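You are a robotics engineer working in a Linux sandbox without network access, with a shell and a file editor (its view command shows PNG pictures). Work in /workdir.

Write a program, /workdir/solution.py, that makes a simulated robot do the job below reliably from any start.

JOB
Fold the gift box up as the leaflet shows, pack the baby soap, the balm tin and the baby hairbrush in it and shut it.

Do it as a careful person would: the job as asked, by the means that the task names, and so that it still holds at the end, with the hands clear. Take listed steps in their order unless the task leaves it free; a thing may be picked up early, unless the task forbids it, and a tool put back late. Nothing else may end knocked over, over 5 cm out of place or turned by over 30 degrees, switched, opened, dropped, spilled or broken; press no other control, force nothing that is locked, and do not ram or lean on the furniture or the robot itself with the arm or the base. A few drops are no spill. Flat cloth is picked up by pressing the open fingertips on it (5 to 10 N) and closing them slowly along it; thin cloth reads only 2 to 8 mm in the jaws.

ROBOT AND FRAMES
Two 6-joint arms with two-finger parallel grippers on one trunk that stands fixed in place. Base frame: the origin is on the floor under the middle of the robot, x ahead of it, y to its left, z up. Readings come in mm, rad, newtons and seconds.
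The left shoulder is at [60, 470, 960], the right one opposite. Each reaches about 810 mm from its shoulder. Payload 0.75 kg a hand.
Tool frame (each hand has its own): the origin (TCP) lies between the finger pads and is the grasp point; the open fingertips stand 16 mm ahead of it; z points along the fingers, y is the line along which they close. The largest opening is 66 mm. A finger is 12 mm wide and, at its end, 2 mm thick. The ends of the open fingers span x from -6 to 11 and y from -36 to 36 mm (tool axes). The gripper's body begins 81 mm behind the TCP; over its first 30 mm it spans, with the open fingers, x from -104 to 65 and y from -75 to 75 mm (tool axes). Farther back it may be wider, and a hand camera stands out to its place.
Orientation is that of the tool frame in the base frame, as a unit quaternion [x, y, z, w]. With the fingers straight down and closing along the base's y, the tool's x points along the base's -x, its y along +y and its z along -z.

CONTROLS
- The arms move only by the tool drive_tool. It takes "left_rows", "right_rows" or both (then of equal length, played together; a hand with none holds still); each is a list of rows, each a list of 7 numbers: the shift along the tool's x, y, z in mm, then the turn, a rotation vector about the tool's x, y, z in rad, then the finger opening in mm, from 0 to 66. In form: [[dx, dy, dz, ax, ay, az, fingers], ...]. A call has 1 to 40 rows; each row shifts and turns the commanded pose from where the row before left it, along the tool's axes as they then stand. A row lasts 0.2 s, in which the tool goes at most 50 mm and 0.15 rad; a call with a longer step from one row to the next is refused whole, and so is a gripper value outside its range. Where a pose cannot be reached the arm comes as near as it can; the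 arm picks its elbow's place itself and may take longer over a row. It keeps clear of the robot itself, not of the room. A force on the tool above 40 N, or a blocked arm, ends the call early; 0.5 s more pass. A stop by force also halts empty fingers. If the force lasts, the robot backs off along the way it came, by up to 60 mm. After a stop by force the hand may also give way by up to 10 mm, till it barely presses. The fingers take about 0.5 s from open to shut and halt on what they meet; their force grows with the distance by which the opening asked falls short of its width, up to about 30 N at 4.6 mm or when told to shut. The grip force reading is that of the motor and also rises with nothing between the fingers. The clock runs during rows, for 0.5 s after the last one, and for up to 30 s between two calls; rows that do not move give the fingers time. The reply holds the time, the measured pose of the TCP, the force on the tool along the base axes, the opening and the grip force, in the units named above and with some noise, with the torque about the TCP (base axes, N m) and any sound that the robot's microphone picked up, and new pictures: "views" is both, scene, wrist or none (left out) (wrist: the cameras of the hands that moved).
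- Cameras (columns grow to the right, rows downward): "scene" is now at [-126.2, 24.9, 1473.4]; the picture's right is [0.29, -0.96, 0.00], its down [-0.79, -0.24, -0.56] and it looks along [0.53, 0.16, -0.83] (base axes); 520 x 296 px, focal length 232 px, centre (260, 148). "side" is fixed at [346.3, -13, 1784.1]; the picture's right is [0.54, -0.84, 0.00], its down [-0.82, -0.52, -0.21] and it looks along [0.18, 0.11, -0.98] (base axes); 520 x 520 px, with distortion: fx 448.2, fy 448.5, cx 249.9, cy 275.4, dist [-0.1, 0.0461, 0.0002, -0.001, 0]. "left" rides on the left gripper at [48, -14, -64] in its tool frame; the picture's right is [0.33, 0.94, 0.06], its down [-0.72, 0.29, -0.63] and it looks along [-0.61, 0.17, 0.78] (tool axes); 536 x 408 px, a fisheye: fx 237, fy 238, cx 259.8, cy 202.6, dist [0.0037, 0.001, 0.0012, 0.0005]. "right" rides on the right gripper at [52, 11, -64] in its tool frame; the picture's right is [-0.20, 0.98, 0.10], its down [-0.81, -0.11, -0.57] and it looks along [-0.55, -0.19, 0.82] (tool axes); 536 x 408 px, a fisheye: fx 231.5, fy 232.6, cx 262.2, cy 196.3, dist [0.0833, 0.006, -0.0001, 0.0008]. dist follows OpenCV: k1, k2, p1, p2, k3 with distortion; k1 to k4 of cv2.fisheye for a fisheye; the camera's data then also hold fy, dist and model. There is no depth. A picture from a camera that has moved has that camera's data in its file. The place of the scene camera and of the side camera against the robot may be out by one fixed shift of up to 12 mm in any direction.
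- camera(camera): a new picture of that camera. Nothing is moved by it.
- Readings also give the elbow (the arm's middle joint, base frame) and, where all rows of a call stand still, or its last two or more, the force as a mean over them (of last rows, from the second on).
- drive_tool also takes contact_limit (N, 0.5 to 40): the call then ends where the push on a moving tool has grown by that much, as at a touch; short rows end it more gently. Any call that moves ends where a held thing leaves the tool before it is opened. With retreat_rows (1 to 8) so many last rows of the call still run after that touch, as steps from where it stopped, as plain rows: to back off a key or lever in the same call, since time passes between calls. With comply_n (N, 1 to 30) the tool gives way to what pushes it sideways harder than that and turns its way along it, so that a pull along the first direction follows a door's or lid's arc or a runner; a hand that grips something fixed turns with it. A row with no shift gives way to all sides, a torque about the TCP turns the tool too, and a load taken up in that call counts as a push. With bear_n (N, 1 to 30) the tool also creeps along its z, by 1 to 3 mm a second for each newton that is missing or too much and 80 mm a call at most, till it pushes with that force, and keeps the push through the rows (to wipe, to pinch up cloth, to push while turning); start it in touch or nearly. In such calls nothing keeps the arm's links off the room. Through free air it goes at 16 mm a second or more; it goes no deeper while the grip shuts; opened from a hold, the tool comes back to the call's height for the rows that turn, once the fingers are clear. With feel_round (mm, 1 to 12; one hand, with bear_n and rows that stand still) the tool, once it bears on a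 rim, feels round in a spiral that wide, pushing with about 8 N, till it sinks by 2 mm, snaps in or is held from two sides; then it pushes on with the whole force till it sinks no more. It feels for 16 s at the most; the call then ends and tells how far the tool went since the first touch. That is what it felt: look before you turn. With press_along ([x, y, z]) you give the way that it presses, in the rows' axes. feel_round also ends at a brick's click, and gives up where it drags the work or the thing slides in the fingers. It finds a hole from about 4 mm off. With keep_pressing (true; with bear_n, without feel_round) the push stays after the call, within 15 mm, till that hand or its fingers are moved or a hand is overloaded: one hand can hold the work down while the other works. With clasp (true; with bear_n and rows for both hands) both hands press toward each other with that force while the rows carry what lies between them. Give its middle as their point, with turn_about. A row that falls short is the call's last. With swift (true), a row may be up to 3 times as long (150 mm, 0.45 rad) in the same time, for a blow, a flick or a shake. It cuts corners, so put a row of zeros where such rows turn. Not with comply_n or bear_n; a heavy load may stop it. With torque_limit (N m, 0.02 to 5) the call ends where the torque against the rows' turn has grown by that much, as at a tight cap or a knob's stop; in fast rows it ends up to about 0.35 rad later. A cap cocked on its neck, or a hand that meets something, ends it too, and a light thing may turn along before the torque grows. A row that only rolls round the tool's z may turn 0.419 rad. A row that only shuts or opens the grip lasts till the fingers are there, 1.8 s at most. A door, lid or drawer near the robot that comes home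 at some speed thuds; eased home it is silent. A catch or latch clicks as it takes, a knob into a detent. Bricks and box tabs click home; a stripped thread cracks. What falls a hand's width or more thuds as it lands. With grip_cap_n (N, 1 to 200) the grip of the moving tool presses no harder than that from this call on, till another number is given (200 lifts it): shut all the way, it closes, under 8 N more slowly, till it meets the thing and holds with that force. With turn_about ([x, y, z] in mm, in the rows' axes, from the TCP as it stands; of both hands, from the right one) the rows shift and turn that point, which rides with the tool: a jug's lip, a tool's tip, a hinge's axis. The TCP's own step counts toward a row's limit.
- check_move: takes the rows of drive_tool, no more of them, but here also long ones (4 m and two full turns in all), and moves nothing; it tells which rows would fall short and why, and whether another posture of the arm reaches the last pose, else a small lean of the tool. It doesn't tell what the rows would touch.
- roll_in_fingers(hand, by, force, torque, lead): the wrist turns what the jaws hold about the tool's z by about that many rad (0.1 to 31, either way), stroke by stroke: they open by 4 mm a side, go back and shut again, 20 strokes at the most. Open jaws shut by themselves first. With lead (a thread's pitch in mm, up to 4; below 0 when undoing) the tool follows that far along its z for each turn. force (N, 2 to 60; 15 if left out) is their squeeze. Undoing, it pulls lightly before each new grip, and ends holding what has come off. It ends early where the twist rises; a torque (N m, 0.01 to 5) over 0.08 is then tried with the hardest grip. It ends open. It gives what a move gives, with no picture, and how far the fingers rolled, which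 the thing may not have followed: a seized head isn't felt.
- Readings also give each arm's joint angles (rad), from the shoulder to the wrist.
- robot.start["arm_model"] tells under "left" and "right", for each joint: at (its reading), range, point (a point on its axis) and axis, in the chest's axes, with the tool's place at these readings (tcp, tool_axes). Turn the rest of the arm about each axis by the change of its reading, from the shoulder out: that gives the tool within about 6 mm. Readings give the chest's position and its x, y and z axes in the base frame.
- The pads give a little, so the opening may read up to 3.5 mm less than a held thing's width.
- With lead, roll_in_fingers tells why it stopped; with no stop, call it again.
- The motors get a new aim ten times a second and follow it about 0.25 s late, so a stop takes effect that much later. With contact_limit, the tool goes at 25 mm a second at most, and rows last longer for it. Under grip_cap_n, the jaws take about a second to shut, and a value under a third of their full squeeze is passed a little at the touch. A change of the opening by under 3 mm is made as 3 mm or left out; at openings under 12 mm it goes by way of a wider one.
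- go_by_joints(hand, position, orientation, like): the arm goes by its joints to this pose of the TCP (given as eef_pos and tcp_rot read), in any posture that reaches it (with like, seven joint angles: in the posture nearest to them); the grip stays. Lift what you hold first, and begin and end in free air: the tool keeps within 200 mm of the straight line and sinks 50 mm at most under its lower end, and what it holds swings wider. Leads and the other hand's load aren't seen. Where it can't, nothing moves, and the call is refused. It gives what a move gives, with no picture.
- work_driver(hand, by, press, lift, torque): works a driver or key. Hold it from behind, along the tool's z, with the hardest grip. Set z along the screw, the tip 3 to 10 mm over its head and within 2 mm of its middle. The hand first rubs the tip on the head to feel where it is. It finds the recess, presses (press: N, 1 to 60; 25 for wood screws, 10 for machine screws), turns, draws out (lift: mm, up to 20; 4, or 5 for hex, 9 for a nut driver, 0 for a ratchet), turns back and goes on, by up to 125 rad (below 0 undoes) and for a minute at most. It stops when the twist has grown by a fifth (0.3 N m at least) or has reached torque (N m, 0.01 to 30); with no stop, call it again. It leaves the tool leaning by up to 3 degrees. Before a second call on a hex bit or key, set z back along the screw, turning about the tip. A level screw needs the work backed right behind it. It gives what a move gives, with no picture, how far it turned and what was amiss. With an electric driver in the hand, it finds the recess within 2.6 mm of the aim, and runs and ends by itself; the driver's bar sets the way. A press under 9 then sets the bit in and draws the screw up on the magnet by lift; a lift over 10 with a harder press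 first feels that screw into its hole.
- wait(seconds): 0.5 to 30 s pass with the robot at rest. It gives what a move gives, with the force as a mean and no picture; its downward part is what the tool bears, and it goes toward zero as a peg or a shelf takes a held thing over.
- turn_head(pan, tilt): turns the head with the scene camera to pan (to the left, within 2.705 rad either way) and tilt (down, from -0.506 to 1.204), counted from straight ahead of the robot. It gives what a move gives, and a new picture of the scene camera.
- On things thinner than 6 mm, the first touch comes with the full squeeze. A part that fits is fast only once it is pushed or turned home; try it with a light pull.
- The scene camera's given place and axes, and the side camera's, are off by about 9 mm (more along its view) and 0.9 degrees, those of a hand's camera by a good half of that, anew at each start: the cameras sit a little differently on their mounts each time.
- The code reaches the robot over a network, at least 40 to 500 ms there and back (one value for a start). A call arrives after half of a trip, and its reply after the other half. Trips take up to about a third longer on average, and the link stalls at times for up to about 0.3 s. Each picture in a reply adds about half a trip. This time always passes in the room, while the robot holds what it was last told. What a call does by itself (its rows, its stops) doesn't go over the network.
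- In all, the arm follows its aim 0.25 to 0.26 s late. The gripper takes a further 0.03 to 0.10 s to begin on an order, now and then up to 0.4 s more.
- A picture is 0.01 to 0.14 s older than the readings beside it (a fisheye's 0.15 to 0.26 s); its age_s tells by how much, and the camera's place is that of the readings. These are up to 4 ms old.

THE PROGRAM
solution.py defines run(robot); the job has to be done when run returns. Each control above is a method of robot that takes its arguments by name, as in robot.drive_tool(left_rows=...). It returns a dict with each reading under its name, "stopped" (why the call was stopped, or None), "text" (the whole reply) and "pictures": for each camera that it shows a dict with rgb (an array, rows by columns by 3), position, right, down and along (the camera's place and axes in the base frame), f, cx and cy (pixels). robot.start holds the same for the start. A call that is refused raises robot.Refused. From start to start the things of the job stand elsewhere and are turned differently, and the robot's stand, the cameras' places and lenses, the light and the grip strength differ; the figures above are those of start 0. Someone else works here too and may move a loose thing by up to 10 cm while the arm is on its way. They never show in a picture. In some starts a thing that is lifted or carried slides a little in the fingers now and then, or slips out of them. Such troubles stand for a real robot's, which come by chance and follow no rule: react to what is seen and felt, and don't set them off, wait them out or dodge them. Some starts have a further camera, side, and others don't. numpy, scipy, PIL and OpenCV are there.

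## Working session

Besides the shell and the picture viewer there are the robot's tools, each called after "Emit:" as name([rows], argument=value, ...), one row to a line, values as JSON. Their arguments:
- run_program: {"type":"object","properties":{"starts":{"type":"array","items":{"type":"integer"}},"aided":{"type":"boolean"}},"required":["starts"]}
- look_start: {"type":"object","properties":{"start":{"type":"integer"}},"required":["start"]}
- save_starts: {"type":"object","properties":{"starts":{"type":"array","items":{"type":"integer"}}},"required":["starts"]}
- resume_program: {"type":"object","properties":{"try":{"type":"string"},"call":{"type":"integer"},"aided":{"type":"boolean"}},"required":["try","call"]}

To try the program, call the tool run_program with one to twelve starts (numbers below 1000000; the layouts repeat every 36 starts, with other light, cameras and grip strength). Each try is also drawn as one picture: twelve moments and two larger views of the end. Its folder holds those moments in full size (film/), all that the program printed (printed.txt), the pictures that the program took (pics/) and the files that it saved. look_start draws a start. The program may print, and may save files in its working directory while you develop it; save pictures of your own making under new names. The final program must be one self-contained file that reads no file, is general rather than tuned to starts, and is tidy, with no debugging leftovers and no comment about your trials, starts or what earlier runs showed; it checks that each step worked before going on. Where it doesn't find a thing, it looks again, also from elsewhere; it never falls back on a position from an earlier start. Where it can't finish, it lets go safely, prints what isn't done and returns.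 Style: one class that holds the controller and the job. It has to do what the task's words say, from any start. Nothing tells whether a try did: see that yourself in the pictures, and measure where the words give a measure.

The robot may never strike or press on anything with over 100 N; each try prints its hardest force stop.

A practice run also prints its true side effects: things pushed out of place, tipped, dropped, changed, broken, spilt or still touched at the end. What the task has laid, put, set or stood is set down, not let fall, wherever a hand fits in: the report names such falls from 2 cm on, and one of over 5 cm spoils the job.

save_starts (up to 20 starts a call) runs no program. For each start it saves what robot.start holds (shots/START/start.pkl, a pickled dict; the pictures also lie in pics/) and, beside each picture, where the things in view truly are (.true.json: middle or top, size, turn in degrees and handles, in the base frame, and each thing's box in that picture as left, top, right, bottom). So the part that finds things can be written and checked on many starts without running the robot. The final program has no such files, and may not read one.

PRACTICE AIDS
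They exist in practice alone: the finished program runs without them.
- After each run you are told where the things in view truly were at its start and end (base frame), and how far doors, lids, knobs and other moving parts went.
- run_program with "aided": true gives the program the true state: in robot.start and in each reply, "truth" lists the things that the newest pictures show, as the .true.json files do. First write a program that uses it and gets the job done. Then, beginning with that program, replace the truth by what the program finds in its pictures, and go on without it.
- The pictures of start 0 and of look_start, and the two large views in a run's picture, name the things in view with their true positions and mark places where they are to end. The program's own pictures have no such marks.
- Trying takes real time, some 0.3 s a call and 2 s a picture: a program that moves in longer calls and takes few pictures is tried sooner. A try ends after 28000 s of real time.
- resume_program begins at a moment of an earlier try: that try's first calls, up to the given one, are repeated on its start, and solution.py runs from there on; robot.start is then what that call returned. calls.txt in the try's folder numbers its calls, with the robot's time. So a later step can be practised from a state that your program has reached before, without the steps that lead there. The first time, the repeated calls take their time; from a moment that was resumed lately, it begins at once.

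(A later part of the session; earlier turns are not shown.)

```bash
cd /workdir; cat src/e_fold.py
```

```text
    # ---- Folding

    def hold_down(self, arm, hold, force):
        """Press shut fingers on something; tell by how much it lies higher than believed."""
        above, down = hold
        self.reach(arm, above)
        self.move({arm: [Way(down.tip + 7 * Z, down.rot)]})
        self.settle(arm, within=2.5)
        self.move({arm: [down._replace(push=-min(force, 9) * Z)]}, pace=4)
        higher = np.clip(self.miss(arm)[2], -3, 4) * Z
        self.move({arm: [shifted(down, higher)._replace(push=-force * Z)]})
        return higher

    def here(self, arm):
        tip, rot = self.fingertips(arm)
        return Way(self.in_box(tip), spin(Z, -self.pose[3]) @ rot, self.grip[arm])

    def withdraw(self, *arms, by=70.0):
        """Ease off where the hands are, then lift them."""
        self.move({arm: [shifted(self.here(arm), lift * Z) for lift in (0, 10, by)] for arm in arms})
        if min(self.miss(arm)[2] for arm in arms) < -28:
            raise Setback("a finger is caught")

    def plan_bite(self, name, _):
        middle, out, width, places, _ = FLAT_FOLDS[name]
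        stages, options = [(width - 62, -2, 66), (-35, BITE_TILT, 50), (-44, 25, 20)], []
        if self.tipped():
            stages.append((-35, RELEASE_TILT, 66))
        for place, sway, roll in product(places, (-36, -27, -15, 0, 15, 27, 36), (-90, 90)):
            jaws = Jaws(middle + place * np.cross(Z, out), out, pointing(bearing(-out), 0, sway, roll))
            ways = [astride(jaws, *at) for at in stages]
            if self.borne(jaws.crease + (width - 62) * out):
                options.append(((sway / 15) ** 2 + (place / 70) ** 2, [shifted(ways[0], 70 * Z), *ways], jaws))
        return self.choose(options, self.standing(but=[name]))

    def heel(self, arm, jaws):
        """How far out from the crease the inner finger stands."""
        here = self.here(arm)
        across = here.rot[:, 1] * np.sign(here.rot[:, 1] @ jaws.out)
        return (here.tip - self.opening(arm) / 2 * across - jaws.crease) @ jaws.out

    def opening(self, arm):
        return self.reading[arm + "_grip_width"]

    def press_on(self, arm, force):
        """The push to ask for, so that a hand that presses down goes on with this force."""
        return (self.push[arm][2] - 0.6 * (force - self.reading[arm + "_force"][2])) * Z

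    def pry(self, arm, jaws, width, harder):
        """Lift a flat panel's edge by friction. The jaws stop short of the panel's width, so that it cannot buckle."""
        for tilt, cap in ((-2.6, 9), (0.5, 11), (6, 13), (15, 14), (24, 14), (BITE_TILT, 13)):
            way = astride(jaws, self.heel(arm, jaws), tilt, self.opening(arm) - 3 * (tilt < 0))
            way = way._replace(grip=width - 1, push=self.press_on(arm, BITE_PRESS) - 3 * jaws.out)
            self.move({arm: [way] * (4 if tilt < 0 else 1)}, pace=0.7 if tilt > 1 else 1.5, grip_cap_n=cap + harder)
            if self.opening(arm) < width + 0.5:
                return

    def roll_over(self, arm, jaws, edge, angle, goal):
        """Take the edge of a panel that stands at an angle farther round, but not beyond a goal."""
        low = angle <= 30
        steps = [(1, 9)] + ([(10, 11), (22, 12), (BITE_TILT, 12)] if low else [(15, 16)] + [(BITE_TILT, 20)] * 2)
        if angle > 50:
            steps.append((min(BITE_TILT, 185 - goal), 20))
        for n, (tilt, cap) in enumerate(steps):
            heel, opening = self.heel(arm, jaws), self.opening(arm)
            if low and opening < edge + 0.5:
                return
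            at_goal = -heel * np.sin(np.radians(goal)) / np.sin(np.radians(goal - BITE_TILT))
            least = max(opening - 13, 19, at_goal - 3, (edge + 1) * low)
            way = astride(jaws, heel, tilt, max(least, opening - np.interp(angle, (20, 45), (0 if n else 3, 13))))
            way = way._replace(grip=least, push=self.press_on(arm, BITE_PRESS + 1))
            self.move({arm: [way] * (1 if n else 4)}, pace=np.interp(angle, (5, 25), (1.2, 3)), grip_cap_n=cap)

    def bite(self, plan, name, tries):
        """With one finger pressing beside the crease, push a panel's edge with the other and roll it over."""
        (_, arm, (_, _, jaws)), fold = plan, FLAT_FOLDS[name]
        angle = min(self.angles[name] + (name == "inner wall") * self.angles["wall top"], fold.overbend - 63)
        edge, height = fold.width * np.cos(np.radians(angle)) + angle / 30, fold.width * np.sin(np.radians(angle))
        level = astride(jaws, max(edge - 62, -fold.width - 2), -2.6 if angle < 6 else 1, 66)
        self.park(OTHER[arm])
        self.reach(arm, shifted(level, 70 * Z))
        self.move({arm: [shifted(level, (6 + height) * Z)]})
        self.settle(arm)
        if height > 3:
            self.move({arm: [shifted(level, 5 * Z)]}, pace=15)
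        self.move({arm: [level, level._replace(push=-BITE_PRESS * Z)]}, pace=3)
        if angle < 6:
            self.pry(arm, jaws, fold.width, 1.5 * (tries % 4))
        else:
            self.roll_over(arm, jaws, edge, angle, fold.overbend)
        across = spin(Z, -self.pose[3]) @ self.fingertips(arm, self.aim[arm])[1][:, 1]
        heel, tilt = self.heel(arm, jaws), np.degrees(np.arctan(across[2] / (across @ jaws.out)))
        spanned = (self.opening(arm) + heel * np.cos(np.radians(tilt))) / fold.width
        self.bent[name] = max(self.bent[name], tilt + np.degrees(np.arccos(np.clip(spanned, -1, 1))))
        ways = [astride(jaws, heel, tilt, wider)._replace(push=-10 * Z) for wider in np.r_[self.opening(arm):66:5, 66]]
        if self.tipped():                                     # the least pull on the edge would rock the box
            ways.append(astride(jaws, heel, RELEASE_TILT, 66)._replace(push=-10 * Z))
        self.move({arm: [ways[0]._replace(grip=self.grip[arm]), *ways]})
        self.withdraw(arm)

    def plan_side(self, side, overbend):
        crease, out, options = PANELS[side].hinge, unit(PANELS[side].hinge), []
        sweep = np.r_[self.angles[side] - 14, np.linspace(self.angles[side], 140, 7), np.linspace(140, overbend, 3)[1:]]
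        for y, (rot, cost) in product((-35, 0, 35), zip(ANY_TURNS, ANY_COSTS)):
            against = max(0, rot[:, 2] @ out)                 # a thin fingertip that meets the wall like a chisel digs in
            if against < 0.3 and abs(rot[:, 1] @ unit(out + 1.73 * Z)) < 0.55:
                ends, ways = np.vstack([finger_section(rot, Z, 15), finger_section(rot, Z, -5)]) * [1, 0, 1], []
                for angle, a in zip(sweep, np.radians(sweep)):
                    radial, ahead = np.cos(a) * out + np.sin(a) * Z, np.cos(a) * Z - np.sin(a) * out
                    corner = ends[(ends @ ahead).argmax()]    # the flank meets the wall's edge, or the tip its face
                    tip = crease + y * Y + (47 if corner[2] > 10 else 39) * radial - CARD / 2 * ahead - corner
                    ways.append(Way(tip, rot, 0.0, np.interp(angle, (138, 155), (6, 17)) * ahead * bool(ways)))
                ways = [shifted(ways[0], 13 * out + 50 * Z), shifted(ways[0], 13 * out), *ways[1:]]
                cost += 8 * against + abs(y) / 50 + max(0, -(ends @ out).min() - 10) / 2
                options.append((cost, ways[:2] + ways[4::3], ways))
        spots = [(-out[0] * x, y) for x, y in product((5, 40), (-55, 0, 55))]
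        return self.pair(options, [side], lambda arm: self.holds(arm, spots))

    def fold_side(self, plan, *_):
        """Sweep a half-raised side wall far over, while the other hand holds the floor down."""
        _, arm, (_, _, ways), hold = plan
        self.park(arm)
        self.hold_down(OTHER[arm], hold, 18)
        self.reach(arm, ways[0])
        self.settle(arm, within=2.5)
        self.move({arm: ways[1:2]}, pace=15)
        self.settle(arm, within=2.5, tries=2)
        self.move({arm: ways[2:-3]}, pace=7)
        self.track(arm, ways[-3:] + ways[-1:])
        self.move({arm: [way._replace(push=ZERO) for way in ways[-3:-8:-1]]}, pace=8)
        self.withdraw(arm, by=55)
        self.withdraw(OTHER[arm])

    def plan_ear(self, name, overbend):
        side = PANELS[name].parent
        (up, inward), out = self.side_axes(side), unit(PANELS[name].hinge)
        crease, options = PANELS[side].hinge + PANELS[name].hinge + 29 * up, []
        sweep = np.radians(np.linspace(self.angles[name] - 18, overbend, 10))
        for rot, cost in zip(ANY_TURNS, ANY_COSTS):
            ends = np.vstack([finger_section(rot, up, 18), finger_section(rot, up, -5)])
            ways = []
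            for a in sweep:
                radial, ahead = np.cos(a) * out + np.sin(a) * inward, np.cos(a) * inward - np.sin(a) * out
                tip = crease + (38 - ends.mean(0) @ radial) * radial - ((ends @ ahead).max() + CARD / 2) * ahead
                ways.append(Way(tip, rot, 0.0, 1.4 * ahead * bool(ways)))
            ways = [Way(ways[0].tip + 50 * Z, rot), *ways]
            options.append((cost, ways[:2] + ways[4::3], ways))
        spots = [(0, -out[1] * y) for y in (25, 40, 52)]
        return self.pair(options, [name], lambda arm: self.holds(arm, spots, side), side)

    def fold_ear(self, plan, *_):
        """Sweep an ear far round, while the other hand holds the floor down and props the side wall."""
        _, arm, (_, _, ways), hold = plan
        self.park(arm)
        self.hold_down(OTHER[arm], hold, 10)
        self.reach(arm, ways[0])
        self.settle(arm, within=2.5)
        self.move({arm: ways[1:2]}, pace=15)
        self.move({arm: ways[2:-1]}, pace=7)
        self.track(arm, ways[-1:] * 2, pace=7)
        self.move({arm: [way._replace(push=ZERO) for way in ways[-2:-7:-1]]}, pace=12)
        self.withdraw(arm, by=55)
        self.withdraw(OTHER[arm])

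    def plan_press(self, spots, moving):
        """A hand that comes down with shut fingers across an edge that runs along x, at one of these spots."""
        options = [(cost + 4 * rank, [Way(spot + (overhang(rot) + height) * Z, rot) for height in (45, 0)], None)
                   for rank, spot in enumerate(spots) for rot, cost in zip(ANY_TURNS, ANY_COSTS + digging(ANY_TURNS))
                   if abs(rot[1, 0]) > 0.85 and abs(rot[2, 0]) < 0.1 and self.borne(spot)]
        return self.choose(options, self.standing(but=moving))

    def plan_true(self, side):
        frames, spots = panel_frames(np.zeros(4), self.angles), []
        for ear in EARS[side][::-1]:
            rot, shift = frames[ear]
            edge = shift + rot @ (133.6 * unit(PANELS[side].hinge) + 120 * unit(PANELS[ear].hinge))
            spots.append(np.r_[edge[:2], 45.5])
        return self.plan_press(spots, [side])

    def true_side(self, plan, _):
        """Set a side wall upright by pressing one of its ears down to the floor."""
        _, arm, (_, (above, down), _) = plan
        self.park(OTHER[arm])
        self.reach(arm, above)
        self.move({arm: [shifted(down, 13 * Z)]})
        self.settle(arm)
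        self.move({arm: [down._replace(push=-2 * Z)]}, pace=3)
        self.withdraw(arm)

    def plan_front(self, path):
        """A hand that takes its leading fingertip along a path round the front crease, and one that holds the box."""
        options = []
        for x, sway, roll in product((-35, 0, 35), (-32, -16, 0, 16, 32), (-90, 90)):
            ways = []
            for y, z, lean, grip, *push in path:
                rot = turn(X, lean) @ pointing(90, 0, sway, roll)
                tip = PANELS["front wall"].hinge + [x, y, z + overhang(rot)] - grip / 2 * turn(X, lean) @ Y
                ways.append(Way(tip, rot, grip, np.r_[0, push]))
            ways = [shifted(ways[0], 60 * Z), *ways]
            options.append(((sway / 22) ** 2 + (x / 50) ** 2, ways[-1::-2], ways))
        spots = [spot for spot in product((-45, -25, 0, 25, 45), (10, 35, 55)) if np.hypot(*spot) < 65]
        return self.pair(options, FRONT, lambda arm: [h for h in self.holds(arm, spots) if h[1][0].rot[2, 2] < -0.78])

    def begin_front(self, plan, force):
        _, arm, (_, _, ways), hold = plan
        self.park(arm)
        self.hold_down(OTHER[arm], hold, force)
        self.reach(arm, ways[0])
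        self.move({arm: ways[1:2]})
        self.settle(arm, within=2)
        return arm, ways[2:]

    def front_edge(self):
        rot, shift = panel_frames(np.zeros(4), self.angles)["inner wall"]
        return (shift + rot @ [0, -195, 0] - PANELS["front wall"].hinge)[1:]

    def plan_rise(self):
        y, z = self.front_edge()
        below = min(z - 1.5, 12)
        path = [(y - 14, z - below, 28, 0, 0, 0), (y - 1, z - below, 28, 0, 4, 0)]
        for a in np.radians(np.arange(bearing([-y, z]) + 14, 108, 12)):
            path.append((-94 * np.cos(a) - 1, 94 * np.sin(a) - below, 28, 0, np.interp(a, (0.4, 1), (4.5, 2)), 0))
        return self.plan_front(path)

    def raise_front(self, plan):
        """Take the inner wall's edge on a fingertip round the front crease."""
        arm, ways = self.begin_front(plan, 16)
        for way in ways:
            self.track(arm, [way])
        self.move({arm: [shifted(way, 15 * Z)._replace(push=ZERO) for way in ways[-2:-5:-1]]})
        self.withdraw(arm, by=40)
        self.withdraw(OTHER[arm])

    def plan_roll(self, tries):
        """The wall's top crease folds only under a push close to it: the closer, the more the inner wall is bent."""
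        low = np.interp(self.angles["wall top"] + self.angles["inner wall"], (15, 35, 70), (1, 5, 6)) + tries
        arc, height = np.radians(np.linspace(self.angles["front wall"] + 8, 86, 4)), 66 - low
        path = [(min(self.front_edge()[0], -40) - 16, height * np.sin(arc[0]), 30, 44, 0, 0)]
        path += [(-height * np.cos(a), height * np.sin(a), 30, 44, 2, 0) for a in arc]
        path += [(y - n * low / 3, z - low, lean, grip, ahead + low / 2, down)
                 for n, (y, z, lean, grip, ahead, down) in enumerate(TUCK_PATH[:3])]
        return self.plan_front(path + TUCK_PATH[3:])

    def roll_front(self, plan, _):
        """One finger takes the inner wall over the ears and down, while the other backs the front wall."""
        arm, ways = self.begin_front(plan, 17)
        for way in ways:
            self.track(arm, [way])
            self.check_free(arm)
        for grip in (19, 13, 7, 0):
            way = shifted(ways[-1], (max(grip + 4, 9) - ways[-1].grip) / 2 * Y)
            self.move({arm: [way._replace(grip=grip, push=ZERO)] * 3})
        base = self.here(arm)
        self.move({arm: [base._replace(push=-9 * Y)] * 2})
        for grip in (13, 17, 21, 25):
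            way = shifted(base, -(grip - 8.4) / 2 * Y)._replace(grip=grip, push=-9 * Y)
            self.move({arm: [way] * 3})
        for force in range(8, -7, -1):
            self.move({arm: [way._replace(push=-force * Y)] * 8})
        self.move({arm: [self.here(arm)._replace(grip=66.0)] * 4}, grip_cap_n=FIRM)
        self.withdraw(arm)
        self.withdraw(OTHER[arm])

    def plan_home(self, x, y, _):
        return self.plan_press([np.array([x, y, WALL + CARD])], [*FRONT, "back wall"])

    def press_home(self, plan, _x, _y, most):
        """Press on the top of the box: on the rolled wall, so that its tabs go into their slots, or on the lid."""
        _, arm, (_, (above, down), _) = plan
        self.park(OTHER[arm])
        self.hold_down(arm, (above, down), 5)
        for force in (*range(5, most, 7), most):
            self.move({arm: [down._replace(push=-force * Z)]})
        self.withdraw(arm)

    # ---- The lid

    def plan_tip(self):
        sweep = np.r_[np.linspace(self.angles["floor"] + self.angles["back wall"], 93, 12), np.linspace(84, 38, 7)]
        forces, options = np.r_[np.full(13, 10), 9, 8, 7, 6, 5, 3], []
        frames = [panel_frames(np.zeros(4), {"floor": angle})["floor"] for angle in sweep]
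        for lean, sway, roll in product((25, 38, 50), range(-36, 37, 12), (90, -90, 180)):
            ways = []
            for angle, force, (axes, shift) in zip(sweep, forces, frames):
                rot = turn(X, np.interp(angle, (0, 90), (33, lean))) @ pointing(90, 0, sway, roll)
                tip = shift + axes @ [0, -93.1 - abs(axes[:, 1] @ rot[:, :2]) @ [4.85, 1.56], 17]
                ways.append(Way(tip, rot, 0.0, axes @ [0, force, force / 10]))
            start, end = (Way(ways[k].tip - by * frames[k][0][:, 1], ways[k].rot) for k, by in ((0, 9), (-1, 15)))
            ways = [shifted(start, [0, -20, 60]), start, *ways, end]
            options.append(((sway / 25) ** 2 + abs(lean - 38) / 15 + (roll == 180), ways[:2] + ways[4::3], ways))
        holds = {}
        for arm in ARMS:                                      # the way in has to be free before the tray is tipped
            ways_in = [(cost, [shifted(down, -by * down.rot[:, 2]) for by in (65, 45)], down)
                       for cost, (_, down), _ in self.holds(arm, [(0, 128)])]
            holds[arm] = [(cost, [ways[0], down], None)
                          for _, (cost, ways, down), _ in self.rate(arm, ways_in, self.standing(but=["back wall"]))]
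        angles, self.angles = self.angles, self.angles | {"floor": 90, "back wall": 0}
        try:
            return self.pair(options, ["floor"], holds.get)
        finally:
            self.angles = angles

    def tip_tray(self, plan):
        """Fold the back crease by tipping the tray onto its held back wall, and work the crease until it has set.

        The tray then stays half up, so that the lid still lies flat for its wings and flap to be folded.
        """
        arm, ways = self.begin_front(plan, 18)
        up, down = ways[:12], ways[12:-1]
        self.move({arm: [ways[0]._replace(push=ZERO), ways[0]]}, pace=4)
        for part in (up[1:3], up[3:7], up[7:], down):
            self.move({arm: part}, pace=8)
            self.check_free(arm)
        for part in [down[::-1] + up[-1:], down] * 11:
            self.move({arm: part}, pace=13)
            self.check_free(arm)
        self.move({arm: ways[-1:]}, pace=2)
        self.withdraw(arm, by=40)
        self.withdraw(OTHER[arm])

    def plan_wing(self, name):
        axes, shift = panel_frames(np.zeros(4), self.angles)["lid"]
        out, options = unit(PANELS[name].hinge), []
        for y, lean, sway, roll in product((207, 240), range(0, 46, 9), (13, 19), (0, 180)):
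            rot = turn(X, lean) @ pointing(90, 0, -sway * out[0], roll)
            grasp = Way(shift + axes @ (77 * out + [0, y, 22]), rot, 36.0)
            options.append((20 * (1 + rot[:, 2] @ axes[:, 2]), [shifted(grasp, -55 * rot[:, 2]), grasp], None))
        return self.choose(options, self.standing(but=[name]))

    def bend_wing(self, plan, _):
        """Pinch a wing with slanted fingers, so that it comes to rest leaning in and will pass the side wall."""
        _, arm, (_, (above, grasp), _) = plan
        self.park(OTHER[arm])
        self.reach(arm, above)
        self.settle(arm, within=2.5)
        self.move({arm: [grasp]}, pace=15)
        self.shut_on(arm, grasp, 12)
        self.move({arm: [grasp] * 3 + [above]}, pace=15, grip_cap_n=FIRM)

    def behind_lid(self, rot, back, lid):
        """The way that has shut fingers against the lid's far edge or its outer face."""
        axes, shift = panel_frames(np.zeros(4), {"back wall": back, "lid": lid})["lid"]
        edge, inward = shift + axes @ [0, 315.9, 0], axes[:, 2]
        tip = edge - np.interp(back + lid, *(LOW_PUSH if self.angles["lid"] > 18 else HIGH_PUSH)) * axes[:, 1]
        if back + lid < 90:
            below = min(25, edge[2] - overhang(rot) - 2)
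            tip = edge - below * Z - finger_section(rot, Z, below)[:, 1].min() * Y
        depth = ((tip - edge + finger_section(rot, Z, -9)) @ inward).max() + CARD / 2
        return Way(tip - max(depth, 0) * inward, rot, 0.0, 1.2 * inward)

    @staticmethod
    def tucks():
        """Options for a finger that first bars the box's way, and then takes the flap's edge in over the front wall."""
        rot, shift = panel_frames(np.zeros(4), {"back wall": 90, "lid": 70, "flap": 60})["flap"]
        edge, options = shift + rot @ (356 * Y), []
        for sway, (roll, lean) in product((-30, -15, 0, 15, 30), ((180, 22), (90, 27), (-90, 27))):
            rot, low = (turn(X, angle) @ pointing(90, 0, sway, roll) for angle in (lean, 47))
            face = finger_section(rot, Z, 14)[:, 1].max()
            start, end = edge - [0, face + 9, 14], np.array([0, -77 - face, WALL + 5 + overhang(rot)])
            barring = Way(np.array([0, -96 - finger_section(low, Z, -9)[:, 1].max(), 22]), low)
            ways = [Way(start + [0, -45, 25], rot), Way(end, rot, 0.0, 4 * Y), barring,
                    Way(start, rot), Way(start + 9 * Y, rot, 0.0, 2 * Y)]
            options.append(((sway / 22) ** 2 + (abs(roll) == 90), ways, None))
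        return options

    def plan_shut(self):
        back, lid = min(self.angles["back wall"], 70), min(self.angles["lid"], 50)
        swings, options = np.r_[np.linspace(back + lid, 126, 8), 134, 142, 150, 157, 160, 174, 181], []
        backs = np.interp(swings, (back + lid, min(181, 90 + lid + min(lid, 10))), (back, 90))
        for sway, roll in product((-30, -15, 0, 15, 30), (90, -90)):
            ways = []
            for swing, back in zip(swings, backs):
                tilt = turn(X, -np.interp(swing, (60, 120), (38, 28)))
                way = self.behind_lid(tilt @ pointing(-90, 0, sway, roll), back, swing - back)
                ways.append(shifted(way, 33 * tilt @ Y)._replace(grip=66.0))
            start = shifted(ways[0], 45 * Y)._replace(push=ZERO)
            ways = [shifted(start, 90 * Z), start, *ways]
            options.append(((sway / 22) ** 2, ways[:2] + ways[2::2], ways))
        return self.pair(options, ["back wall"], lambda _: self.tucks())

    def shut_lid(self, plan):
        """One hand swings the lid over; the other holds the box, and then guides the flap in."""
        _, arm, (_, _, ways), (ready, tucked, barring, *approach) = plan
        other = OTHER[arm]
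        self.park(arm)
        crest = Way(np.array([0, -88, WALL + CARD / 2 + overhang(ready.rot)]), ready.rot)
        self.hold_down(other, (shifted(crest, 60 * Z), crest), 14)
        self.move({other: [crest._replace(push=3 * Y - 14 * Z)]})
        self.reach(arm, ways[0])
        self.move({arm: ways[1:2]})
        self.move({arm: ways[2:-7]}, pace=10)
        self.withdraw(other, by=25)
        self.move({other: [ready, shifted(barring, -12 * Y)]})
        self.settle(other, within=2)
        self.move({other: [barring]}, pace=6)
        for way in ways[-7:-2] + ways[-3:-2]:                 # the rear finger comes down behind the back wall
            self.track(arm, [way], pace=10)
            self.check_free(arm)
        self.move({other: [shifted(barring, -40 * Y), ready, approach[0]]})
        self.settle(other, within=2)
        self.move({other: [approach[1], tucked]}, pace=4)
        self.move({arm: [ways[-2]._replace(push=-10 * Z)]}, pace=3)
        self.move({other: [Way(tucked.tip + [0, -20, 8], tucked.rot), ready]})
        self.move({arm: [ways[-1]._replace(push=-16 * Z)]}, pace=3)
        self.move({arm: [shifted(self.here(arm), [0, 10, 10])]})
        self.withdraw(arm)
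```

```bash
cd /workdir; cat tmp/mo.py; ls runs/116_start335/pics/*.png | sed 's/.*\///; s/.png//' | sort -n | tr '\n' ' '; echo; cat runs/116_start335/printed.txt; head -12 runs/116_start329/printed.txt
```

```text
import sys,glob,cv2,numpy as np,os
run,a,b=sys.argv[1],int(sys.argv[2]),int(sys.argv[3]);kind=sys.argv[4] if len(sys.argv)>4 else ''
fs=[f for f in glob.glob(f'runs/{run}/pics/*{kind}.png') if a<=int(os.path.basename(f).split('_')[0])<=b]
fs.sort(key=lambda f:int(os.path.basename(f).split('_')[0]))
ims=[]
for f in fs[:20]:
    im=cv2.imread(f)
    if 'scene' in f: im=im[70:250,150:430] if kind=='scene' else im[40:270,130:440]
    im=cv2.resize(im,(340,230 if kind=='scene' else 255),interpolation=cv2.INTER_AREA)
    cv2.putText(im,os.path.basename(f)[:-4],(3,14),0,.5,(0,0,255),1);ims.append(im)
while len(ims)%4: ims.append(0*ims[0])
cv2.imwrite('tmp/mo.png',np.vstack([np.hstack(ims[i:i+4]) for i in range(0,len(ims),4)]));print(len(fs))
000_left 000_right 000_scene 000_side 002_scene 004_scene 006_scene 010_left 014_left 018_left 023_left 029_right 033_right 038_right 043_right 047_scene 049_scene 051_scene 055_left 059_scene 063_left 067_scene 070_left 076_right 093_right 096_scene 099_right 117_right 120_scene 123_left 127_scene 130_left 148_left 152_scene 155_right 173_right 176_scene 188_scene 205_scene 207_scene 210_left 214_left 219_left 222_left 225_left 228_left 232_left 235_left 239_right 242_right 246_right 249_right 252_right 255_right 260_right 264_right 267_scene 284_scene 287_left 291_right 309_scene 312_right 315_right 333_scene 336_right 339_right 357_scene 360_right 363_right 384_scene 387_right 390_right 408_scene 411_left 414_left 430_scene 433_left 436_left 453_scene 456_left 459_left 476_scene 479_left 482_left 502_scene 505_left 508_left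 526_scene 529_right 532_right 555_scene 558_left 562_right 581_scene 584_left 587_left 607_scene 610_right 613_right 629_scene 632_right 635_right 660_scene 663_left 666_left 676_scene 679_right 682_right 693_scene 696_left 699_left 709_scene 712_left 715_left 741_scene 744_right 747_right 803_scene 806_right 809_right 833_scene 837_right 840_right 865_scene 868_left 871_left 894_scene 897_left 900_left 952_scene 955_left 958_left 
Setback: the card jams
Setback: the card jams
Setback: the card jams
Setback: the card jams
Giving up: could not roll the inner wall in. Not done: folding the walls, folding the wings and the flap, packing the brush, packing the soap, packing the tin, shutting the lid.
Setback: stopped in row 3 (right hand): the force on the tool passed its limit at 40 N 
Setback: the brush is not seen where it was laid
Setback: the brush is out of reach
Setback: the brush is out of reach
Setback: the brush is out of reach
Setback: the brush is out of reach
Setback: the brush is out of reach
Setback: the brush is out of reach
Setback: the brush is out of reach
Setback: the brush is out of reach
Setback: there is no room for the box
Setback: the brush is out of reach
```

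```bash
cd /workdir; python tmp/mo.py 116_start335 660 840; python - <<'E'
import cv2,numpy as np
r='runs/116_start335/pics/'
ims=[cv2.imread(r+n+'.png') for n in ('744_right','747_right','806_right','809_right','837_right','840_right')]
cv2.imwrite('tmp/v.png',np.vstack([np.hstack(ims[:3]),np.hstack(ims[3:])]))
E
grep -n "TUCK_PATH" -A3 src/a_geom.py; sed -n 715,805p runs/116_start335/calls.txt | awk '{printf "%s:%s ",$1,$2}'
```

```text
21
275:TUCK_PATH = [(4, 66, 30, 44, 6, -3), (12, 64, 30, 44, 7, -6), (19, 58, 30, 44, 4, -7), (26, 49, 28, 44, 2, -6),
276-             (33, 38, 20, 39, 0, -4), (36, 25, 10, 39, 0, -3), (33, 14, 2, 35, 0, -3), (30, 4, -3, 32, 0, -3),
277-             (29, 3, -3, 30, 0, -1)]
278-# How far from its edge the lid is pushed, by its slope. Once its crease has given, only a low push takes the back
715:1881.8 716:1883.7 717:1885.5 718:1887.3 719:1889.0 720:1890.6 721:1892.0 722:1893.9 723:1895.5 724:1896.7 725:1898.6 726:1900.4 727:1902.5 728:1904.3 729:1906.1 730:1907.9 731:1909.8 732:1912.6 733:1915.4 734:1918.2 735:1921.0 736:1923.9 737:1926.7 738:1929.5 739:1932.4 740:1935.2 741:1938.0 742:1940.9 743:1943.7 744:1946.6 745:1949.4 746:1952.2 747:1954.5 748:1956.7 749:1959.8 750:1964.2 751:1967.9 752:1969.2 753:1969.5 754:1975.5 755:1976.8 756:1977.2 757:1984.8 758:1986.2 759:1986.5 760:2010.2 761:2014.1 762:2015.9 763:2017.7 764:2019.4 765:2022.8 766:2024.7 767:2027.1 768:2028.8 769:2030.4 770:2032.0 771:2033.9 772:2035.5 773:2037.2 774:2039.0 775:2040.8 776:2043.4 777:2045.3 778:2047.5 779:2049.8 780:2053.8 781:2057.7 782:2059.0 783:2059.3 784:2065.3 785:2066.8 786:2068.1 787:2068.4 788:2076.0 789:2077.3 790:2077.6 791:2099.1 792:2103.0 793:2104.8 794:2106.6 795:2108.4 796:2111.9 797:2113.7 798:2115.1 799:2117.6 800:2119.2 801:2120.8 802:2122.4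 803:2124.3 804:2125.9 805:2127.6 
```

View /workdir/tmp/mo.png

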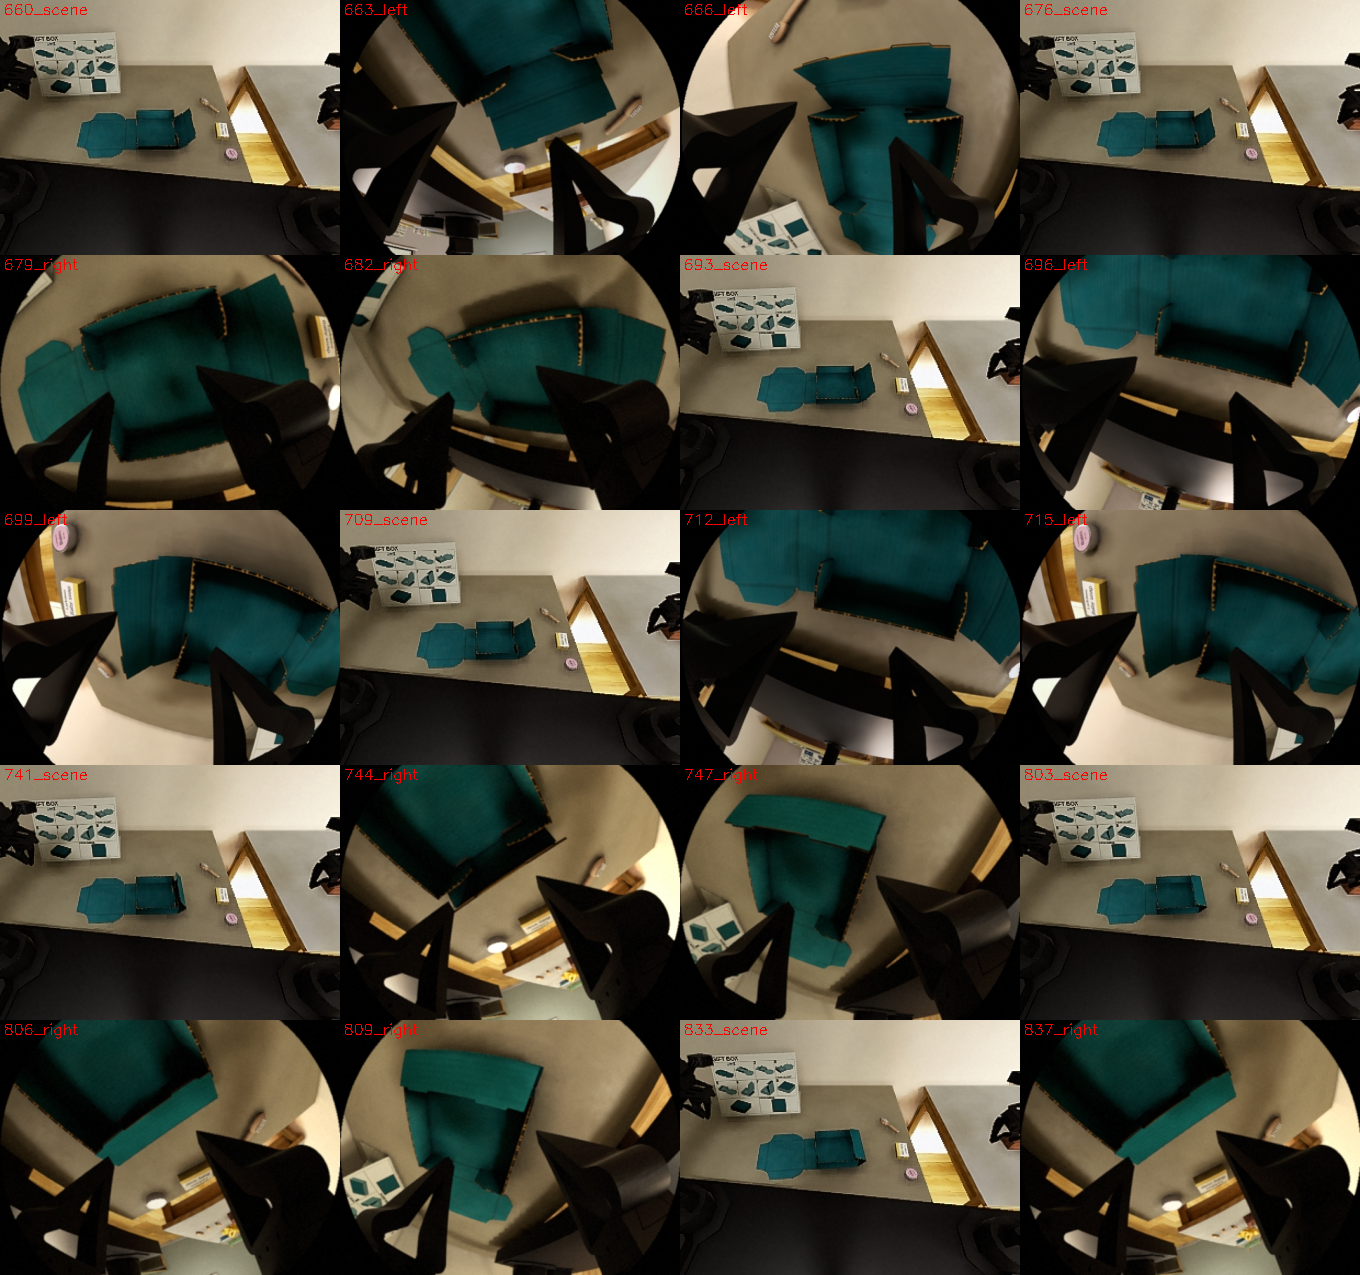

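View /workdir/tmp/v.png

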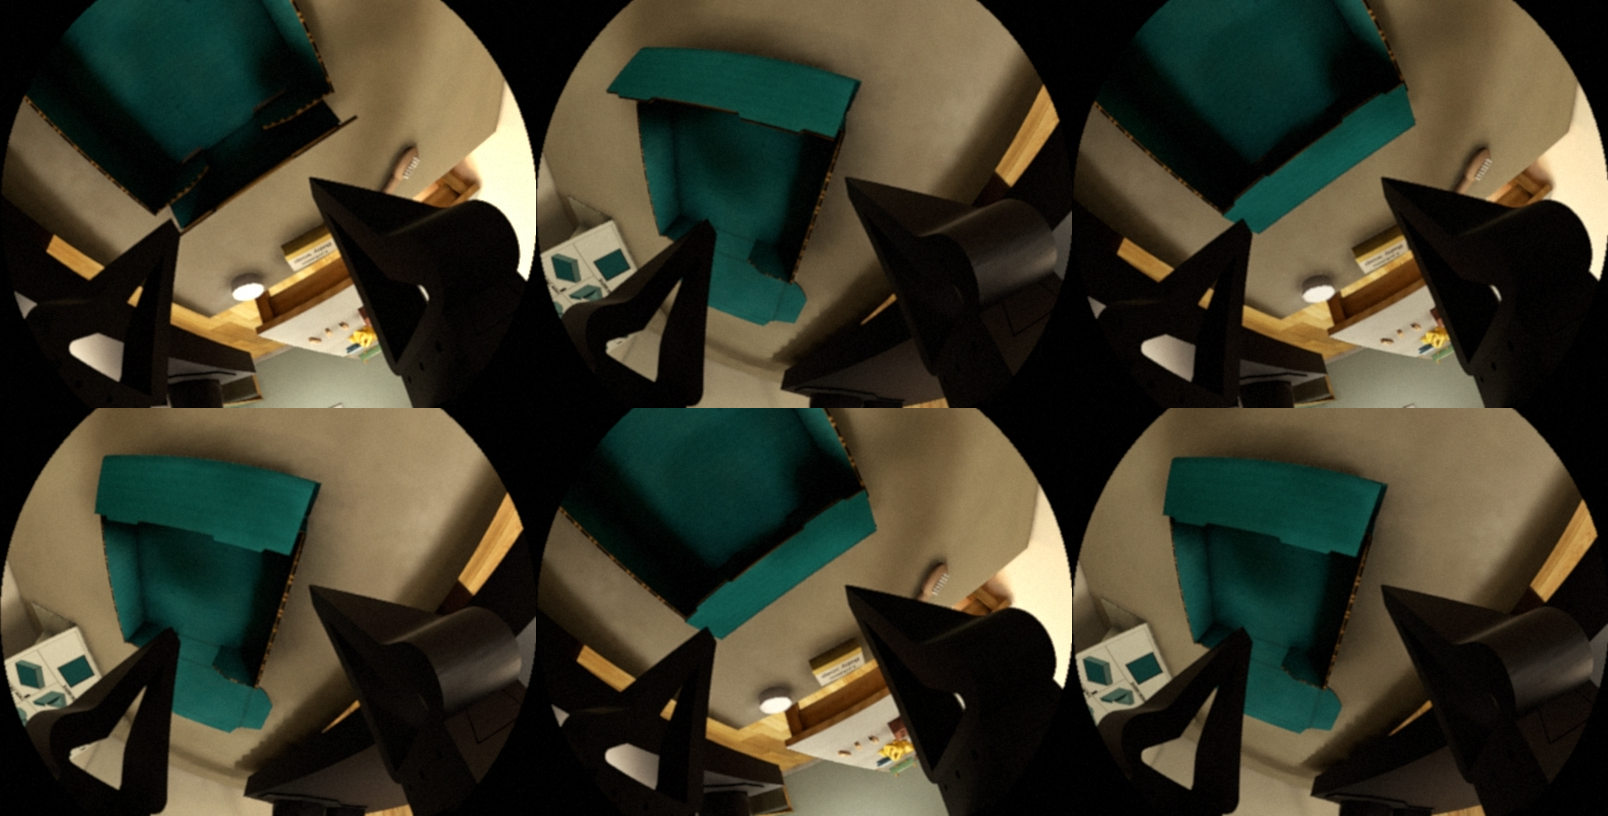

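```bash
cd /workdir; ls runs/116_start329/pics/*.png | sed 's/.*\///; s/.png//' | sort -n | awk -F_ '$1>950' | tr '\n' ' '; python tmp/mo.py 116_start329 1130 1330
```

```text
955_scene 958_left 961_left 976_scene 979_left 982_left 999_scene 1002_left 1005_left 1018_scene 1021_right 1025_left 1040_scene 1043_right 1047_right 1061_scene 1064_left 1067_left 1080_scene 1083_left 1086_left 1099_scene 1102_right 1105_right 1109_left 1112_scene 1115_left 1132_left 1138_scene 1141_right 1144_right 1147_scene 1150_left 1156_scene 1160_scene 1164_scene 1169_scene 1173_scene 1177_scene 1183_scene 1187_scene 1191_scene 1194_right 1197_right 1202_scene 1207_scene 1211_scene 1215_scene 1219_scene 1224_scene 1229_scene 1233_scene 1237_scene 1240_right 1243_right 1249_scene 1253_scene 1257_scene 1262_scene 1266_scene 1270_scene 1274_scene 1279_scene 1283_scene 1286_right 1289_right 1294_scene 1299_scene 1303_scene 1307_scene 1312_scene 1316_scene 1321_scene 1326_scene 1330_scene 1333_right 1336_right 1341_scene 1345_scene 1350_scene 1354_scene 1358_scene 1363_scene 1368_scene 1372_scene 1376_scene 1379_right 1382_right 1388_scene 1392_scene 1396_scene 1401_scene 1405_scene 1409_scene 1414_scene 1419_scene 1423_scene 1426_right 1429_right 1435_scene 1439_scene 1443_scene 1448_scene 1452_scene 1456_scene 1460_scene 1465_scene 1469_scene 1472_right 1475_right 1480_scene 1485_scene 1489_scene 1493_scene 1497_scene 1502_scene 1506_scene 1510_scene 1514_scene 1517_right 1520_right 48
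```

View /workdir/runs/116_start329/film.png

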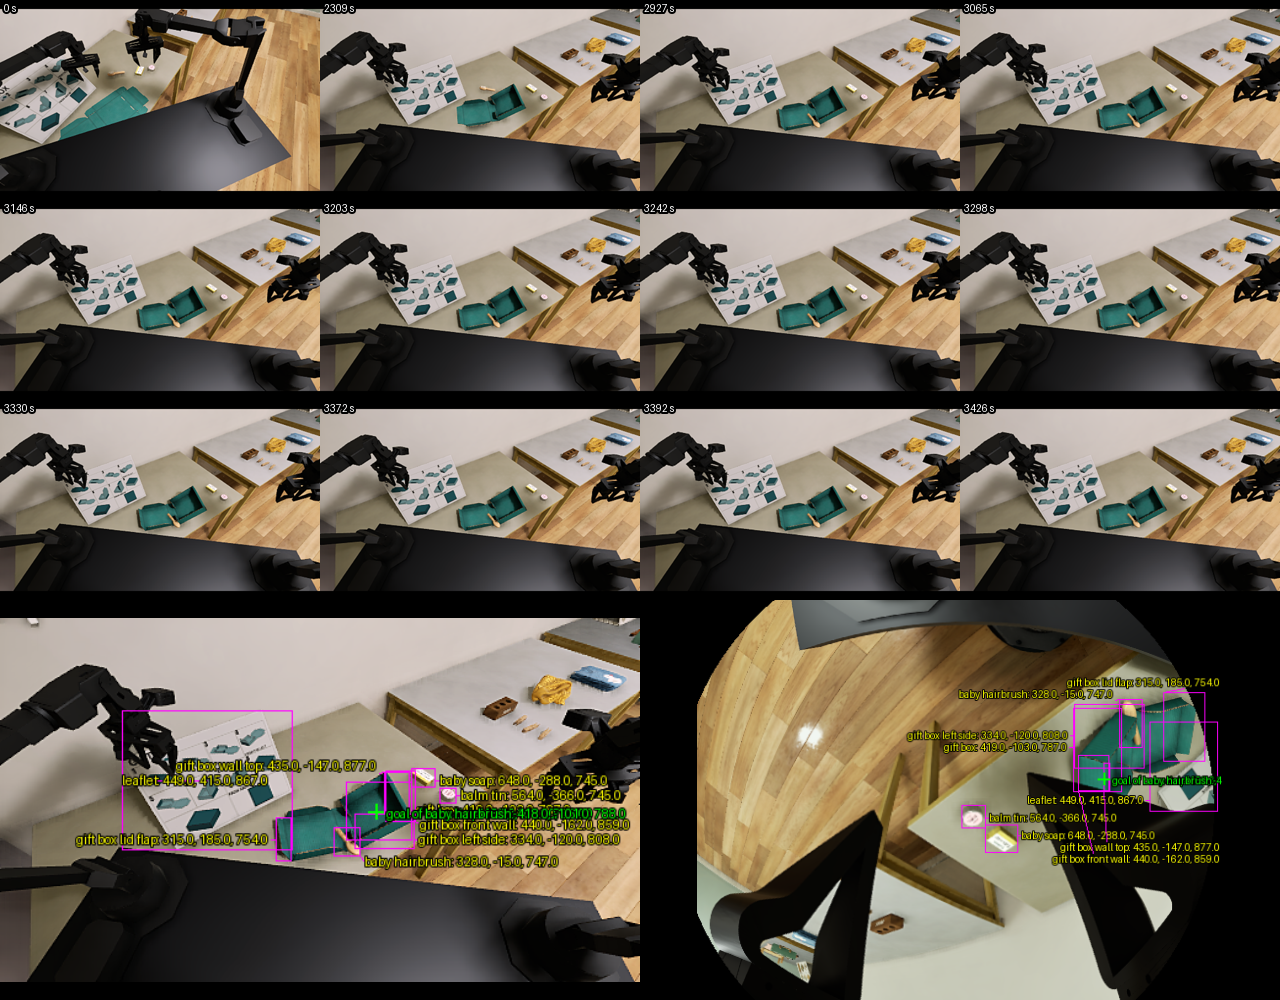

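```bash
cd /workdir; python tmp/mo.py 116_start329 1061 1156; sed -n 1035,1100p runs/116_start329/calls.txt | awk '{printf "%s:%s%s ",$1,$2,($4=="camera"?"C":"")}'
```

```text
19
1035:2661.6C 1036:2667.3 1037:2671.1 1038:2672.4 1039:2673.7 1040:2675.1 1041:2676.8 1042:2680.1 1043:2682.0 1044:2686.6 1045:2688.9 1046:2692.5 1047:2693.7 1048:2693.9C 1049:2701.2 1050:2702.4 1051:2702.6C 1052:2705.3 1053:2706.5 1054:2706.7C 1055:2716.3 1056:2720.4 1057:2721.6 1058:2721.8C 1059:2726.8 1060:2728.0 1061:2728.2C 1062:2735.5 1063:2736.7 1064:2736.9C 1065:2743.4 1066:2744.7 1067:2746.1 1068:2747.4 1069:2748.7 1070:2750.4 1071:2752.6 1072:2754.5 1073:2757.2 1074:2762.6 1075:2764.7 1076:2766.3 1077:2769.2 1078:2771.1 1079:2772.7 1080:2773.9 1081:2774.1C 1082:2777.0 1083:2778.7 1084:2780.9 1085:2785.4 1086:2786.6 1087:2786.9C 1088:2791.8 1089:2793.1 1090:2793.3C 1091:2798.9 1092:2800.1 1093:2800.3C 1094:2804.1 1095:2805.3 1096:2805.5C 1097:2812.2 1098:2813.4 1099:2813.7C 1100:2816.9 
```

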